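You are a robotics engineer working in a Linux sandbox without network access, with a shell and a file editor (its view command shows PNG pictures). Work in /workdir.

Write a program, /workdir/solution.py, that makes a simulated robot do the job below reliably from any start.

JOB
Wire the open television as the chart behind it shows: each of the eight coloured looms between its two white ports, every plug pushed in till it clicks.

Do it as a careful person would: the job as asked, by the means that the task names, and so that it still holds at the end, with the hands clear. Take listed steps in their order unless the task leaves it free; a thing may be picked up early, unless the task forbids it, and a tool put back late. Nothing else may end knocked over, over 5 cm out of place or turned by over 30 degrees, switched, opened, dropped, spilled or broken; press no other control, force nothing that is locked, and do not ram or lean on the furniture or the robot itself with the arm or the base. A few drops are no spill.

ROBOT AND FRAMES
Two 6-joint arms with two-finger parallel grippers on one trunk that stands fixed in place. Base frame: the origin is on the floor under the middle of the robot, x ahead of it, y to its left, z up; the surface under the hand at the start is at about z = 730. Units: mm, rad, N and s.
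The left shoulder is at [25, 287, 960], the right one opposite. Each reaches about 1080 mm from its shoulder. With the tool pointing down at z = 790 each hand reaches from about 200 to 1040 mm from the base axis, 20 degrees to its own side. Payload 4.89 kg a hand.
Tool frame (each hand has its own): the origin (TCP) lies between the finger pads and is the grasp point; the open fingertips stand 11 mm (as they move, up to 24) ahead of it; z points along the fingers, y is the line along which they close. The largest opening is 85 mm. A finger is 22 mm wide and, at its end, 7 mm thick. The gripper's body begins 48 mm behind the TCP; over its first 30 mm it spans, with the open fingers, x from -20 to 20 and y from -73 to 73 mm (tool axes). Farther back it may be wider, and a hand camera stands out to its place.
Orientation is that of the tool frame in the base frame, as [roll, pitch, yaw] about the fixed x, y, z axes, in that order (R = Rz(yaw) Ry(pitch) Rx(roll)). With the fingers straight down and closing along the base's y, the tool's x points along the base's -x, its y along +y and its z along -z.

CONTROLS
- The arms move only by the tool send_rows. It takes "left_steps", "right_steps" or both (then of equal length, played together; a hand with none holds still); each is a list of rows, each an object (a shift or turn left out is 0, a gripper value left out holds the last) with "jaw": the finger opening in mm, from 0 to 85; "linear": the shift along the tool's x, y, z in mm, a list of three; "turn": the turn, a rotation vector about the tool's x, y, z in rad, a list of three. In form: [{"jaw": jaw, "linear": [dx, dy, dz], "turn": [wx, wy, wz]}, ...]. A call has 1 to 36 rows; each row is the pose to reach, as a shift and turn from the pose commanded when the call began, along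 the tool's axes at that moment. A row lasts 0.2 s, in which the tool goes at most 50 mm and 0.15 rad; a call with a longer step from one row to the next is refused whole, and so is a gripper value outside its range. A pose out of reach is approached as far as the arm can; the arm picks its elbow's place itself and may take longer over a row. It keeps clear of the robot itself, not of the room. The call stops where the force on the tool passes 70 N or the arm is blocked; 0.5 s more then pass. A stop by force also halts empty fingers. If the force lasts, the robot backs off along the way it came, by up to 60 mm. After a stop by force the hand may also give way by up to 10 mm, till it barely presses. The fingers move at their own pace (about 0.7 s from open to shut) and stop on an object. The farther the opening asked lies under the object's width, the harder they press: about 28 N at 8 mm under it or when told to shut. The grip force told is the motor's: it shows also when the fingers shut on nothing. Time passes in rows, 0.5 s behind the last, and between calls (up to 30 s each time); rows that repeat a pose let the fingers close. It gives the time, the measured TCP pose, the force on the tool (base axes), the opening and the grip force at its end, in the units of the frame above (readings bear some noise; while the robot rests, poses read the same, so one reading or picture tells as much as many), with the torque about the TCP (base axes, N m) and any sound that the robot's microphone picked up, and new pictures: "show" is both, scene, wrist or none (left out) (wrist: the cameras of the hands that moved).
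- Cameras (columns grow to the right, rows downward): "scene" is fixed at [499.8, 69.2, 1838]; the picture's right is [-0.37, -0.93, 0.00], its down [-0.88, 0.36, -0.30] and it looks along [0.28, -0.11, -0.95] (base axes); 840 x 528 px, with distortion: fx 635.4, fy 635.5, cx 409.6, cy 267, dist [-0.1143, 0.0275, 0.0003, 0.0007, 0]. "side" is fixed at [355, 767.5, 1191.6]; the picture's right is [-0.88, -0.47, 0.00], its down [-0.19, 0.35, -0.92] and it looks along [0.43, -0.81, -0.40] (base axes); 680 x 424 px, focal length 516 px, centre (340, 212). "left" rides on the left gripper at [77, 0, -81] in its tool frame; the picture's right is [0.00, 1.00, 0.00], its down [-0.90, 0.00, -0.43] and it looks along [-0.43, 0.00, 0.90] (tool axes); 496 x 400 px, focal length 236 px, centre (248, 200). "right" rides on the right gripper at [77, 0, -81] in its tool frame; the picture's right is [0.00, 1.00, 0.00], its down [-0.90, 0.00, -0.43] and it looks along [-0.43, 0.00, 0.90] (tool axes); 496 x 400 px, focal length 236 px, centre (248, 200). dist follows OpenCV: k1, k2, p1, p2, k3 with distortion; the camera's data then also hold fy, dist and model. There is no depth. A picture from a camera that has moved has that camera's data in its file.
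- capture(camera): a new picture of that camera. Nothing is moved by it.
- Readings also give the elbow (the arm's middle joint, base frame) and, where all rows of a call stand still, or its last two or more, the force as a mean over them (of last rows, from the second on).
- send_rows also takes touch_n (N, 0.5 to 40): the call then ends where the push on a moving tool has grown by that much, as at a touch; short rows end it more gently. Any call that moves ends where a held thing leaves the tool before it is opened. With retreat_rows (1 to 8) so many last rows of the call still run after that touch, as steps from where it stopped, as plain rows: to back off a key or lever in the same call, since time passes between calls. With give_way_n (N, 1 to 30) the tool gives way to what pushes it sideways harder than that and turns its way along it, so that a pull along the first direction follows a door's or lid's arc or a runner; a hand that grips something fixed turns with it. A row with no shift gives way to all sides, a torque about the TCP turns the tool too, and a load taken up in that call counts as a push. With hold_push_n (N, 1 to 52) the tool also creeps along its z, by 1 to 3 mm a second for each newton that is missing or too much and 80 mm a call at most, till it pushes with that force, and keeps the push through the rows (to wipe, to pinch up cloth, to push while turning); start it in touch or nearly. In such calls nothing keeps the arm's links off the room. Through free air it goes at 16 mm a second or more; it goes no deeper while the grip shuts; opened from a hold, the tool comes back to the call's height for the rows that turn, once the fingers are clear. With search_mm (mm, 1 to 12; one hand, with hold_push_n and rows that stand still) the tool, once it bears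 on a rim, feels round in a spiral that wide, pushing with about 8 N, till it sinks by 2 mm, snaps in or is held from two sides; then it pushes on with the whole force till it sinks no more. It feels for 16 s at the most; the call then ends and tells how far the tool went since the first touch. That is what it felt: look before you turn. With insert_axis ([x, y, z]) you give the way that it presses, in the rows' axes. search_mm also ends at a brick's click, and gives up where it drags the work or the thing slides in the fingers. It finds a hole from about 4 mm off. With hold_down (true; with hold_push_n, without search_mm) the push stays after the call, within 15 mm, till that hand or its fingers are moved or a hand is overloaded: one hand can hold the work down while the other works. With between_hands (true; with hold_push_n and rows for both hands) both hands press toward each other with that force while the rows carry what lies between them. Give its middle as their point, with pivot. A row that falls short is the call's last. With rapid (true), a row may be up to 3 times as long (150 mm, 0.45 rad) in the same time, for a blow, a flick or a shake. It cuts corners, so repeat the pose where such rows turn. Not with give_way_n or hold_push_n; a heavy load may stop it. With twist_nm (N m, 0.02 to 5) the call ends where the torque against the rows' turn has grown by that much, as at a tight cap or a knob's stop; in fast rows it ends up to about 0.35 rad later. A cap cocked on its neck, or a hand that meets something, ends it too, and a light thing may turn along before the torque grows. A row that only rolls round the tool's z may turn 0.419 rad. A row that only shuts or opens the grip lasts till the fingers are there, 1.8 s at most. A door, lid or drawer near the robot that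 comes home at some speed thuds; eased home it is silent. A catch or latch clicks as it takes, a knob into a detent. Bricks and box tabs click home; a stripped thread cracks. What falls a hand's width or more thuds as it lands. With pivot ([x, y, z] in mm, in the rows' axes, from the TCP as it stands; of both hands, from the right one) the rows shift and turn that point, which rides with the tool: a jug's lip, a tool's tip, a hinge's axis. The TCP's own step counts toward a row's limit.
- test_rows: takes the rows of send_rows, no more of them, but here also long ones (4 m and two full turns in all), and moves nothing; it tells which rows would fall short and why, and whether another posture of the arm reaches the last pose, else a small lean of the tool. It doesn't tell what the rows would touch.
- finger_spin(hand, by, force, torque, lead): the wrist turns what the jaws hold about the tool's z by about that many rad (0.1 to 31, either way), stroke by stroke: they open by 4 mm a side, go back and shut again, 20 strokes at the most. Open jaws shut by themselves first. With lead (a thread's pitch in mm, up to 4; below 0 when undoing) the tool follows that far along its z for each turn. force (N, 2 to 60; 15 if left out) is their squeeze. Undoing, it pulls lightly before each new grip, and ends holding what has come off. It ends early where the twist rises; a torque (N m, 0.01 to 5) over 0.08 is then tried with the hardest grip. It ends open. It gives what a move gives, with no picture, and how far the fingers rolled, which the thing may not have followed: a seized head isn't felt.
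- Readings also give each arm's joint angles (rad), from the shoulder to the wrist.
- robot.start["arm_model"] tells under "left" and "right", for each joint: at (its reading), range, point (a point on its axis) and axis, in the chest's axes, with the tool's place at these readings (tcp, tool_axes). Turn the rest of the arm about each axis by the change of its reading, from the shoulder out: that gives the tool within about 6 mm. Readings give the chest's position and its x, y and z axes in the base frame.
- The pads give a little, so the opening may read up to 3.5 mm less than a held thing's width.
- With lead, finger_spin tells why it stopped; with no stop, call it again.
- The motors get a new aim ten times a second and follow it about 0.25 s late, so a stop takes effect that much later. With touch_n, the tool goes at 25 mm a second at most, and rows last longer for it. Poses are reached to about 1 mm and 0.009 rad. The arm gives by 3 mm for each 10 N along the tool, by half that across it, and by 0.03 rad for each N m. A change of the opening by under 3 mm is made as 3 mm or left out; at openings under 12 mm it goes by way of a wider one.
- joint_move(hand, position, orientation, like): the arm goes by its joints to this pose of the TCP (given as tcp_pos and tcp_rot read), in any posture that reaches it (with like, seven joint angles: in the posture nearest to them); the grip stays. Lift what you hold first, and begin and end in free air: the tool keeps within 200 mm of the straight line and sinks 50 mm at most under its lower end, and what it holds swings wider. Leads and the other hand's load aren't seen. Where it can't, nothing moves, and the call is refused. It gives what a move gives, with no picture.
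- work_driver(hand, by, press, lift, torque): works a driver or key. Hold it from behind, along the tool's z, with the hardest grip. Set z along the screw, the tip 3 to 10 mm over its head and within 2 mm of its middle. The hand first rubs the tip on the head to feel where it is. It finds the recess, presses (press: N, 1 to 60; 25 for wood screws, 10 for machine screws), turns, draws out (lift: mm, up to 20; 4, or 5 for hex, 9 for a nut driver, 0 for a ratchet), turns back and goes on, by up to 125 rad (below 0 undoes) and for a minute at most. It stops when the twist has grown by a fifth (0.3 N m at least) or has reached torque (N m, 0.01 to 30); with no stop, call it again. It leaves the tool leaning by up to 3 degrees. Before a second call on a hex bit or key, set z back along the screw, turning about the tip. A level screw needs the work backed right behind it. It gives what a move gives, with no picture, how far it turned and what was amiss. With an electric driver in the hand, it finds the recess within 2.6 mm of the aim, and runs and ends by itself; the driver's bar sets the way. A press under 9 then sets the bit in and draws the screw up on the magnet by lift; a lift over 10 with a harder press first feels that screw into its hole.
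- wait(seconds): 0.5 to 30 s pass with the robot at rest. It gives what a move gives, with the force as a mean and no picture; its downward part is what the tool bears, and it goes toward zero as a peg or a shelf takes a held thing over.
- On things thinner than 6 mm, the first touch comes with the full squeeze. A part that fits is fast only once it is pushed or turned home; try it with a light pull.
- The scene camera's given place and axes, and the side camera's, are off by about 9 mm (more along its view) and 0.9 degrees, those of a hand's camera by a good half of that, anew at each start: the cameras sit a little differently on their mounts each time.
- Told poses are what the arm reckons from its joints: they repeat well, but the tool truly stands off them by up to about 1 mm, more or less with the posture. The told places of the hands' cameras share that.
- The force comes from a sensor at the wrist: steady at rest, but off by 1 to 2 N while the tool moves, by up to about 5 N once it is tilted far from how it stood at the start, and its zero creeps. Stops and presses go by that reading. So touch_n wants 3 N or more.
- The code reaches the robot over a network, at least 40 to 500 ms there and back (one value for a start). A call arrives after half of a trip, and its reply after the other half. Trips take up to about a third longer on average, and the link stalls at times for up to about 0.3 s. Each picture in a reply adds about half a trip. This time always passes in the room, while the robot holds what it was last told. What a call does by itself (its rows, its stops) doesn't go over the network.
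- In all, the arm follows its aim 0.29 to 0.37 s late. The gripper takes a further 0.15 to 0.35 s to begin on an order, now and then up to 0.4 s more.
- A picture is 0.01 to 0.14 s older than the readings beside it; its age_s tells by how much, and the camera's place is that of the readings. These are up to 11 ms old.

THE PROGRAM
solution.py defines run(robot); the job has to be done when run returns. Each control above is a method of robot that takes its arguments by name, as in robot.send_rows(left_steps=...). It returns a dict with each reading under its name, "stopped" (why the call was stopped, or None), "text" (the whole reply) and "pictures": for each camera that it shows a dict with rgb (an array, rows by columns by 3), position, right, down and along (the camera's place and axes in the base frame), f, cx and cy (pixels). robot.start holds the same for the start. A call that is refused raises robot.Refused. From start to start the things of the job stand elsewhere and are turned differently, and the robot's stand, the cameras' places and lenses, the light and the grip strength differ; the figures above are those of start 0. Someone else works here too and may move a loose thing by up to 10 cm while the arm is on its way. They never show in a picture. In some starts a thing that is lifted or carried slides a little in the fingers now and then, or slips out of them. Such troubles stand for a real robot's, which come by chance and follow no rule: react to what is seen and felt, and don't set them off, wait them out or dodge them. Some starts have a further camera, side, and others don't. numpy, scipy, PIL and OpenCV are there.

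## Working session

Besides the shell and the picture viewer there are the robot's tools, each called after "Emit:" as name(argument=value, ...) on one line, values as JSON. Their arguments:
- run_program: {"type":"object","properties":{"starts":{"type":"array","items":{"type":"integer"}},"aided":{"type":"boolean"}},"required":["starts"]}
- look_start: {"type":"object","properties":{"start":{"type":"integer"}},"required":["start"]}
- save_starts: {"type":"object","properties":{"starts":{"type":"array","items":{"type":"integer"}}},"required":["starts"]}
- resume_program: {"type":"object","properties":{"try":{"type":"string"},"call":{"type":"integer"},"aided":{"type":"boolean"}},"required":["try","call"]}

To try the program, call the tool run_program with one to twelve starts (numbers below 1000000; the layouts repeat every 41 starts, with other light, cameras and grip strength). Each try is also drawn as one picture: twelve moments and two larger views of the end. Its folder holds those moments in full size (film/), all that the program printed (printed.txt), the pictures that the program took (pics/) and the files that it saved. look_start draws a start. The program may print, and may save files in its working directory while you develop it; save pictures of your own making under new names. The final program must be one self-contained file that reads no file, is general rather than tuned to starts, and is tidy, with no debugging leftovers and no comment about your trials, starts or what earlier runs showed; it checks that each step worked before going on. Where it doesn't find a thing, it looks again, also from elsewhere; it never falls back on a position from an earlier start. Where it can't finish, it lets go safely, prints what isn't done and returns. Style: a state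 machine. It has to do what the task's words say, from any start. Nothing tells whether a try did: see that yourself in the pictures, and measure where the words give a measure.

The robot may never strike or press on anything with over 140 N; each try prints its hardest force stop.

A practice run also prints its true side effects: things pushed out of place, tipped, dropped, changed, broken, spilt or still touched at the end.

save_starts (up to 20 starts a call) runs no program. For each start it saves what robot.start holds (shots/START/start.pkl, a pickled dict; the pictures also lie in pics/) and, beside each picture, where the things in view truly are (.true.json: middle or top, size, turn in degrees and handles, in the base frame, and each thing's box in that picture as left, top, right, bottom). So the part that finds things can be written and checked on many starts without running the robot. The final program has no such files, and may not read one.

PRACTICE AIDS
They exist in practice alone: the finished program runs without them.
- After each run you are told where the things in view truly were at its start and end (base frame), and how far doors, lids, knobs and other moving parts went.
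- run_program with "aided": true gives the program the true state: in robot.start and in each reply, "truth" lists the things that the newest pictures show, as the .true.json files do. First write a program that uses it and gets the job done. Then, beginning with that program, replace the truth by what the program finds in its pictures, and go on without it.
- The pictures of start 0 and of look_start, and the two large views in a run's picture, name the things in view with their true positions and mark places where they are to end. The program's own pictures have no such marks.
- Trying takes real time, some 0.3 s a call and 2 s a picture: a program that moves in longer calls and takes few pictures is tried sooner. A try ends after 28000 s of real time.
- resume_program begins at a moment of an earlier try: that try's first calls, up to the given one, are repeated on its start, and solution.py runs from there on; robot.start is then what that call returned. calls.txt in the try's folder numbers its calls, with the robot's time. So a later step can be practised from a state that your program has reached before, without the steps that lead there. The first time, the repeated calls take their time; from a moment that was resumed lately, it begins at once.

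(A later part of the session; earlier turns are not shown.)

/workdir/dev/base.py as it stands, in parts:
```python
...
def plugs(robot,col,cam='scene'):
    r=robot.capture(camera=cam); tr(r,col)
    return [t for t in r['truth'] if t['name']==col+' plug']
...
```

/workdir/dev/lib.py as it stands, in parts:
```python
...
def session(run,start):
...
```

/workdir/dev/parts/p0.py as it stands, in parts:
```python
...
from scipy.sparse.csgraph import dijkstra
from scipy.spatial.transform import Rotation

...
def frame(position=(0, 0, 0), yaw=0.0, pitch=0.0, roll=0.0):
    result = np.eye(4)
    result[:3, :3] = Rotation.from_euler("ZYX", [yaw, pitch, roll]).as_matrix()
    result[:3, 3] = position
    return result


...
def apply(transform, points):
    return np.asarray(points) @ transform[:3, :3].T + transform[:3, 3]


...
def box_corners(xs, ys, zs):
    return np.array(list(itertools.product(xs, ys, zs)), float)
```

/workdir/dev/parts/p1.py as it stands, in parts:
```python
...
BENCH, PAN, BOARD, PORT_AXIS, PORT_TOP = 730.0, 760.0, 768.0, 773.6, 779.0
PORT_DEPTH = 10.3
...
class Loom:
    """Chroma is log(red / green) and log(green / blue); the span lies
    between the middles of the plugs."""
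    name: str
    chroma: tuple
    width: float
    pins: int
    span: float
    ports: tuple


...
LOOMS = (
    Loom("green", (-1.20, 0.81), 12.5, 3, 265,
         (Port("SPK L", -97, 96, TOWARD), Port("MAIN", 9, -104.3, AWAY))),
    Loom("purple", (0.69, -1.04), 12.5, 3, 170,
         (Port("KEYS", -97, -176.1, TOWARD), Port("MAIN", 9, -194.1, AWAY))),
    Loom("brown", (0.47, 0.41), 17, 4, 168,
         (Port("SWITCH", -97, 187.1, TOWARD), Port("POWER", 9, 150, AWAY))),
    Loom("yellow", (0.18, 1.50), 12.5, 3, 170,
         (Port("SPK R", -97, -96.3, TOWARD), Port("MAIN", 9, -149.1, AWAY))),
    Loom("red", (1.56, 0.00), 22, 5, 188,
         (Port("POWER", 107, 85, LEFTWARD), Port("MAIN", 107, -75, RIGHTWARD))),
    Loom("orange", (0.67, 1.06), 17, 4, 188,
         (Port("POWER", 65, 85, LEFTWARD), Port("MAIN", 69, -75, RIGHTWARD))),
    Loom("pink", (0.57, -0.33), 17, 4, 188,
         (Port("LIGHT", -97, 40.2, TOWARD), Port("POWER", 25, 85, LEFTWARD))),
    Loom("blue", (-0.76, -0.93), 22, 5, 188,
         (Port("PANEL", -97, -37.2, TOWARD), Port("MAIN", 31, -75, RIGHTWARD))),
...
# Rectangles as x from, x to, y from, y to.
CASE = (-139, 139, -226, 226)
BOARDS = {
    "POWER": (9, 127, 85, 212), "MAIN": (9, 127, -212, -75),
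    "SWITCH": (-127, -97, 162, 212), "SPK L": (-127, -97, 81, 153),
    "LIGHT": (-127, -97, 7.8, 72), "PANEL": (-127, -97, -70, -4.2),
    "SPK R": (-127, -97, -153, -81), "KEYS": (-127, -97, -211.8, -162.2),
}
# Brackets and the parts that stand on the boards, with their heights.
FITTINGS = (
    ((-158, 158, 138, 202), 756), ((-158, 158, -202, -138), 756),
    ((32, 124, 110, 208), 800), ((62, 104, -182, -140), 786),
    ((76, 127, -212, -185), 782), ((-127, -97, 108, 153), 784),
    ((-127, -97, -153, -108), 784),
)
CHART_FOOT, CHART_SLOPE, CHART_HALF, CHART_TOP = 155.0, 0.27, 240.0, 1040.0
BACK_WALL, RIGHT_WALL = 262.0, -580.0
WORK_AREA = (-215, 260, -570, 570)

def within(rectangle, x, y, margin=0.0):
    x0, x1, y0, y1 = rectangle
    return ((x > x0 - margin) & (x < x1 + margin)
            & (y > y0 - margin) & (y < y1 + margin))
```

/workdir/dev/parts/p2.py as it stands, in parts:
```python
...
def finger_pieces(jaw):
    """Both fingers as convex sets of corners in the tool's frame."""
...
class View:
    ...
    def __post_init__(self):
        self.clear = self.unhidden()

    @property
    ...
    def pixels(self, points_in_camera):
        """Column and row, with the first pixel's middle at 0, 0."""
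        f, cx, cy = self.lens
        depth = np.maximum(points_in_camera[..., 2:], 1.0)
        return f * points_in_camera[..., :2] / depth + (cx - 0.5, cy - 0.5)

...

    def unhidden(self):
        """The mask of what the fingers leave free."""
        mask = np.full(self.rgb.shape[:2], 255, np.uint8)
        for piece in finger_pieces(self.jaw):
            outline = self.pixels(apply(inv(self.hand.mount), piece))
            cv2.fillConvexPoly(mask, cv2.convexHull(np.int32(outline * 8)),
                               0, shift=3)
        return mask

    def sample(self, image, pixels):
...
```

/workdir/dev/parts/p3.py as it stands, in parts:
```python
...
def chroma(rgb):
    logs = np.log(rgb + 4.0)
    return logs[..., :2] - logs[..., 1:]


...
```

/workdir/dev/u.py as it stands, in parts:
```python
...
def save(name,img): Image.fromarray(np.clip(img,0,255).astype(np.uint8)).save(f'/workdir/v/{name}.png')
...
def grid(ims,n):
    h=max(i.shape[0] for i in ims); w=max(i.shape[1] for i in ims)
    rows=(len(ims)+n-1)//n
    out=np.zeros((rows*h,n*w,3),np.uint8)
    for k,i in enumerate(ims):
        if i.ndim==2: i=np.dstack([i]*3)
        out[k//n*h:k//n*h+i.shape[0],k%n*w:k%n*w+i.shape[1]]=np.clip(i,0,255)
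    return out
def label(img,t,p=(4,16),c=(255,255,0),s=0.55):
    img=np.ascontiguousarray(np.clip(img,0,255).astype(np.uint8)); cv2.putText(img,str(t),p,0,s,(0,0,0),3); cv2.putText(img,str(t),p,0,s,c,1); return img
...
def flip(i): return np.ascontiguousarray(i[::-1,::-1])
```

```bash
cd /workdir/dev; python3 - <<'E'
s=open('parts/p1.py').read()
for a,b in [("(-1.20, 0.81)","(45, 114, 62)"),("(0.69, -1.04)","(85, 53, 110)"),("(0.47, 0.41)","(111, 74, 52)"),("(0.18, 1.50)","(148, 122, 20)"),("(1.56, 0.00)","(168, 52, 48)"),("(0.67, 1.06)","(172, 94, 34)"),("(0.57, -0.33)","(210, 122, 157)"),("(-0.76, -0.93)","(42, 66, 135)")]:
    s=s.replace(a,b)
s=s.replace('''    """Chroma is log(red / green) and log(green / blue); the span lies
    between the middles of the plugs."""
    name: str
    chroma: tuple''','''    """The span lies between the middles of the two plugs."""
    name: str
    colour: tuple''')
s=s.replace("CHART_FOOT, CHART_SLOPE, CHART_HALF, CHART_TOP = 155.0, 0.27, 240.0, 1040.0","CHART_FOOT, CHART_SLOPE, CHART_HALF, CHART_TOP = 160.0, 0.28, 222.0, 1040.0")
s=s.replace("BACK_WALL, RIGHT_WALL = 262.0, -580.0\nWORK_AREA = (-215, 260, -570, 570)","BENCH_AREA = (-190, 258, -575, 575)\nBACK_WALL, RIGHT_WALL = BENCH_AREA[1], BENCH_AREA[2]")
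s=s.replace('''    ((-158, 158, 138, 202), 756), ((-158, 158, -202, -138), 756),
''','''    ((-155, -139, 138, 202), 756), ((-155, -139, -202, -138), 756),
    ((139, 170, -222, 222), 756),
''')
s=s.replace("# Brackets and the parts that stand on the boards, with their heights.","# Brackets, the chart's foot and the parts on the boards, with their heights.")
open('parts/p1.py','w').write(s)
E
cat > parts/p4.py <<'E'
# ------------------------------------------------------- seeing the looms

NO_LOOM = -1
BACKGROUNDS = ((70, 89, 109), (115, 115, 115))


def colour_table():
    """The loom that each colour shows, allowing for shade, for sheen and for
    a thin cord's blending with the bench or the pan."""
    def features(rgb):
        brightness = np.log(rgb.mean(axis=-1, keepdims=True) + 4)
        red, green = np.moveaxis(chroma(rgb), -1, 0)
        return np.dstack([np.arcsinh(red / 0.6), np.arcsinh(green / 0.6),
                          0.33 * brightness[..., 0]])[0]

    samples, labels = [], []
    for ground in np.array(BACKGROUNDS, float):
        for light in (0.1, 0.2, 0.35, 0.5, 0.75, 1.0, 1.4, 2.0):
            samples.append(light * ground)
            labels.append(NO_LOOM)
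        for index, loom in enumerate(LOOMS):
            colour = np.array(loom.colour, float)
            for share in (0.15, 0.3, 0.42, 0.62, 0.8, 1.0):
                for light in (0.75, 1.0):
                    samples.append(light * (ground + share * (colour - ground)))
                    labels.append(index if share > 0.5 else NO_LOOM)
    for index, loom in enumerate(LOOMS):
        colour = np.array(loom.colour, float)
        deep = colour * (colour / colour.max()) ** 0.3
        samples += [0.5 * colour, 1.25 * colour, 0.55 * deep, 0.9 * deep]
        labels += [index] * 4
    levels = np.arange(2.0, 256, 4)
    colours = box_corners(levels, levels, levels)
    nearest = KDTree(features(np.array([samples]))).query(features(colours[None]))
    table = np.array(labels, np.int8)[nearest[1]]
    table[colours.max(axis=1) < 36] = NO_LOOM
    return table.reshape(64, 64, 64)


COLOUR_TABLE = colour_table()


def loom_labels(view):
    """For each pixel, the index of the loom whose colour it has."""
    balanced = cv2.GaussianBlur(view.rgb, (0, 0), 0.6) * view.hand.gain
    balanced /= np.maximum(balanced.max(axis=2, keepdims=True) / 255, 1)
    red, green, blue = np.moveaxis(np.int32(balanced) // 4, -1, 0)
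    return COLOUR_TABLE[red, green, blue]


E
sed -i 's/from scipy.spatial.transform import Rotation/from scipy.spatial import KDTree\nfrom scipy.spatial.transform import Rotation/' parts/p0.py
cat >> lib.py <<'E'
PAL=np.array([(0,220,0),(150,0,255),(130,70,20),(255,255,0),(255,0,0),(255,140,0),(255,160,220),(0,80,255),(40,40,40)],np.uint8)
E
python3 -c "
from lib import *
ims=[]
for s,n in [(1,19),(5,7),(5,19),(13,22),(31,7),(14,10),(31,19),(13,18)]:
    H,view=session(9,s); v=view(n); ims+=[label(flip(np.uint8(v.rgb)),(s,n)),flip(PAL[loom_labels(v)])]
save('t',grid(ims,4))
"
```

```text
(no output)
```

View /workdir/v/t.png

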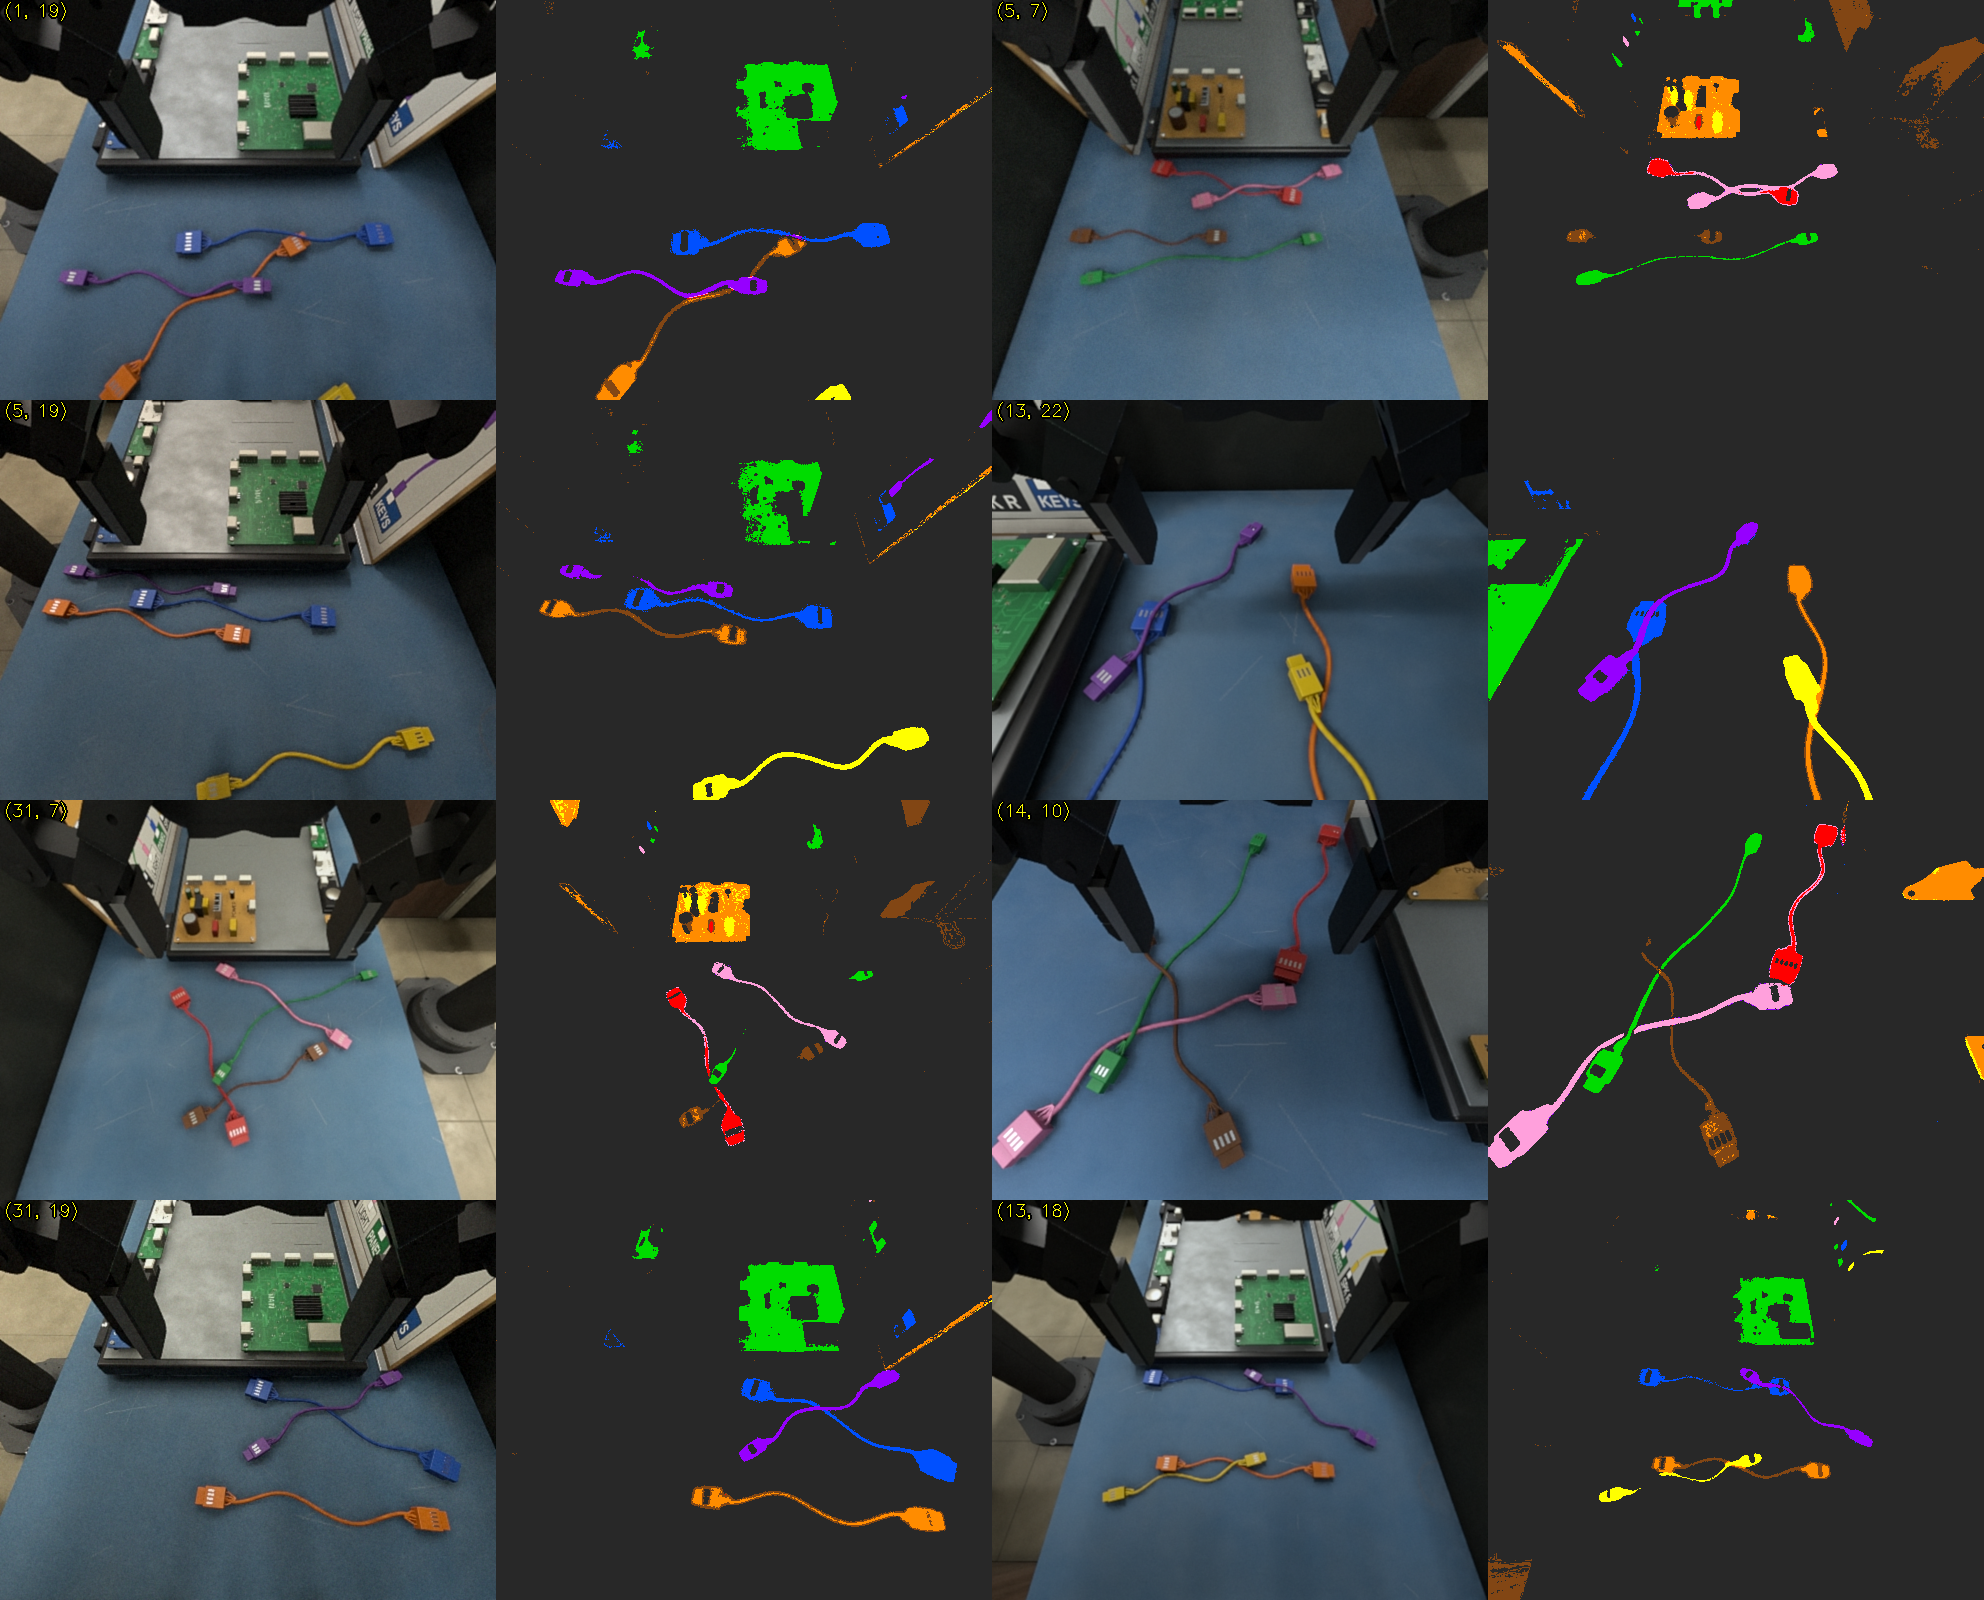

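```bash
cd /workdir/dev; sed -i '/from scipy.spatial import KDTree/d' parts/p0.py
cat >> parts/p1.py <<'E'
def solids():
    """The boxes that stand on the bench or the pan, each as a rectangle and
    the heights of its foot and its top."""
    for rectangle in BOARDS.values():
        yield rectangle, BOARD - 2, BOARD
    for rectangle, top in FITTINGS:
        yield rectangle, BOARD if top > PAN else BENCH, top
    for loom in LOOMS:
        half = loom.width / 2 + 1.3
        for port in loom.ports:
            corners = apply(frame((port.x, port.y, 0), port.inward),
                            [(0, -half, 0), (PORT_DEPTH, half, 0)])
            yield np.sort(corners, axis=0).T[:2].ravel(), BOARD, PORT_TOP


SOLIDS = tuple(solids())


def floor_height(x, y):
    return np.where(within(CASE, x, y), PAN, BENCH)


E
python3 - <<'E'
s=open('/workdir/dev/parts/p2.py').read()
s=s.replace('''    def unhidden(self):
        """The mask of what the fingers leave free."""
        mask = np.full(self.rgb.shape[:2], 255, np.uint8)
        for piece in finger_pieces(self.jaw):
            outline = self.pixels(apply(inv(self.hand.mount), piece))
            cv2.fillConvexPoly(mask, cv2.convexHull(np.int32(outline * 8)),
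                               0, shift=3)
        return mask
''','''    def paint(self, image, corners, value):
        """Fill the outline of a convex body given in the camera's frame."""
        ahead = corners[:, 2] > 5
        cuts = [a + (b - a) * (5 - a[2]) / (b[2] - a[2])
                for a in corners[ahead] for b in corners[~ahead]]
        if ahead.any():
            outline = self.pixels(np.vstack([corners[ahead], *cuts]))
            cv2.fillConvexPoly(image, cv2.convexHull(np.int32(outline * 8)),
                               value, shift=3)
''')
s=s.replace('''        self.clear = self.unhidden()
''','''        """Mask what the fingers leave in sight."""
        self.clear = np.full(self.rgb.shape[:2], 255, np.uint8)
        for piece in finger_pieces(self.jaw):
            self.paint(self.clear, apply(inv(self.hand.mount), piece), 0)
''')
open('/workdir/dev/parts/p2.py','w').write(s)
E
cat > parts/p4.py <<'E'
# ------------------------------------------------------- seeing the looms

HIDDEN, ON_BENCH, ON_PAN = range(3)
NO_LOOM, UNSEEN = -1, -2


def floor_image(view):
    """For each pixel, whether it shows the bench, the pan or neither."""
    image = np.full(view.clear.shape, HIDDEN, np.uint8)
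    to_camera = inv(view.camera)

    def paint(corners, value):
        view.paint(image, apply(to_camera, corners), value)

    paint(box_corners(BENCH_AREA[:2], BENCH_AREA[2:], (BENCH,)), ON_BENCH)
    chart = box_corners((0, 20), (-CHART_HALF, CHART_HALF), (BENCH, CHART_TOP))
    chart[:, 0] += CHART_FOOT + CHART_SLOPE * (chart[:, 2] - BENCH)
    paint(chart, HIDDEN)
    paint(box_corners(CASE[:2], CASE[2:], (BENCH, PAN)), HIDDEN)
    paint(box_corners(PAN_AREA[:2], PAN_AREA[2:], (PAN,)), ON_PAN)
    for (x0, x1, y0, y1), foot, top in SOLIDS:
        paint(box_corners((x0 - 1, x1 + 1), (y0 - 1, y1 + 1), (foot, top)), HIDDEN)
    image[view.clear == 0] = HIDDEN
    return image


def floor_colour(rgb, floor):
    """The colour that the bare floor would have at each pixel."""
    result = np.full_like(rgb, 100)
    tint = chroma(rgb)
    shown = [kind for kind in (ON_BENCH, ON_PAN) if np.sum(floor == kind) > 300]
    for kind in sorted(shown, key=lambda kind: -np.sum(floor == kind)):
        area = floor == kind
        bare = area & (norm(tint - np.median(tint[area], axis=0), axis=2) < 0.13)
        weighted = np.dstack([rgb * bare[..., None], bare]).astype(np.float32)
        spread = (cv2.GaussianBlur(weighted, (0, 0), 6)
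                  + 0.02 * cv2.blur(weighted, (91, 91))
                  + 1e-4 * weighted.mean(axis=(0, 1)))
        colour = spread[..., :3] / (spread[..., 3:] + 1e-9)
        fresh = area | (result == 100).all(axis=2)
        result[fresh] = colour[fresh]
    return result


class Colours:
    """A view taken apart: each pixel as a blend of one loom and the floor."""

    def __init__(self, view):
        self.view, self.floor = view, floor_image(view)
        rgb = cv2.GaussianBlur(view.rgb, (0, 0), 0.7) * view.hand.gain
        ground = floor_colour(rgb, self.floor)

        def extended(colour):
            """A fourth channel asks that the shares add up to about one."""
            return np.concatenate([colour, np.full_like(colour[..., :1], 22)], -1)

        def dot(a, b):
            return np.einsum("...i,...i", a, b)

        rgb, ground = extended(rgb), extended(ground)
        gg, gp, pp = dot(ground, ground), dot(ground, rgb), dot(rgb, rgb)
        shares, misfits = [], []
        for loom in LOOMS:
            colour = extended(np.float32(loom.colour))
            cc, cg, cp = colour @ colour, ground @ colour, rgb @ colour
            bare = np.maximum((cc * gp - cg * cp) / (cc * gg - cg * cg), 0)
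            own = np.maximum((cp - bare * cg) / cc, 0)
            shares.append(own / (own + bare + 1e-6))
            misfits.append(np.sqrt(np.maximum(pp - own * cp - bare * gp, 0)))
        shares, misfits = np.array(shares), np.array(misfits)
        misfits[shares == 0] = np.inf
        plain = np.sqrt(np.maximum(pp - gp * gp / gg, 0))
        coloured = (plain > 9) & (rgb[..., :3].max(axis=2) > 34)
        fits = coloured & (misfits < np.minimum(misfits.min(axis=0) + 5,
                                                0.7 * plain))
        self.shares = np.float32(shares * fits)
        best = misfits.argmin(axis=0)
        share = np.take_along_axis(self.shares, best[None], axis=0)[0]
        self.labels = np.where(share > 0.22, best, NO_LOOM)

    def likeness(self, loom):
        return self.shares[LOOMS.index(loom)]


E
sed -i 's/^CASE = (-139, 139, -226, 226)/CASE, PAN_AREA = (-139, 139, -226, 226), (-132, 132, -219, 219)/' parts/p1.py
cat > t7.py <<'E'
from lib import *
ims=[]
for s,n in [(1,19),(5,7),(5,19),(13,22),(31,7),(14,10),(31,19),(13,18)]:
    H,view=session(9,s); v=view(n); t=time.time(); c=Colours(v); print(time.time()-t); L=PAL[c.labels].copy(); L[c.floor==0]//=3
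    ims+=[label(flip(np.uint8(v.rgb)),(s,n)),flip(L)]
save('t',grid(ims,4))
E
python3 t7.py
```

```text
0.13489127159118652
0.11507916450500488
0.10400843620300293
0.11001181602478027
0.10261249542236328
0.11177539825439453
0.10363388061523438
0.1031639575958252
```

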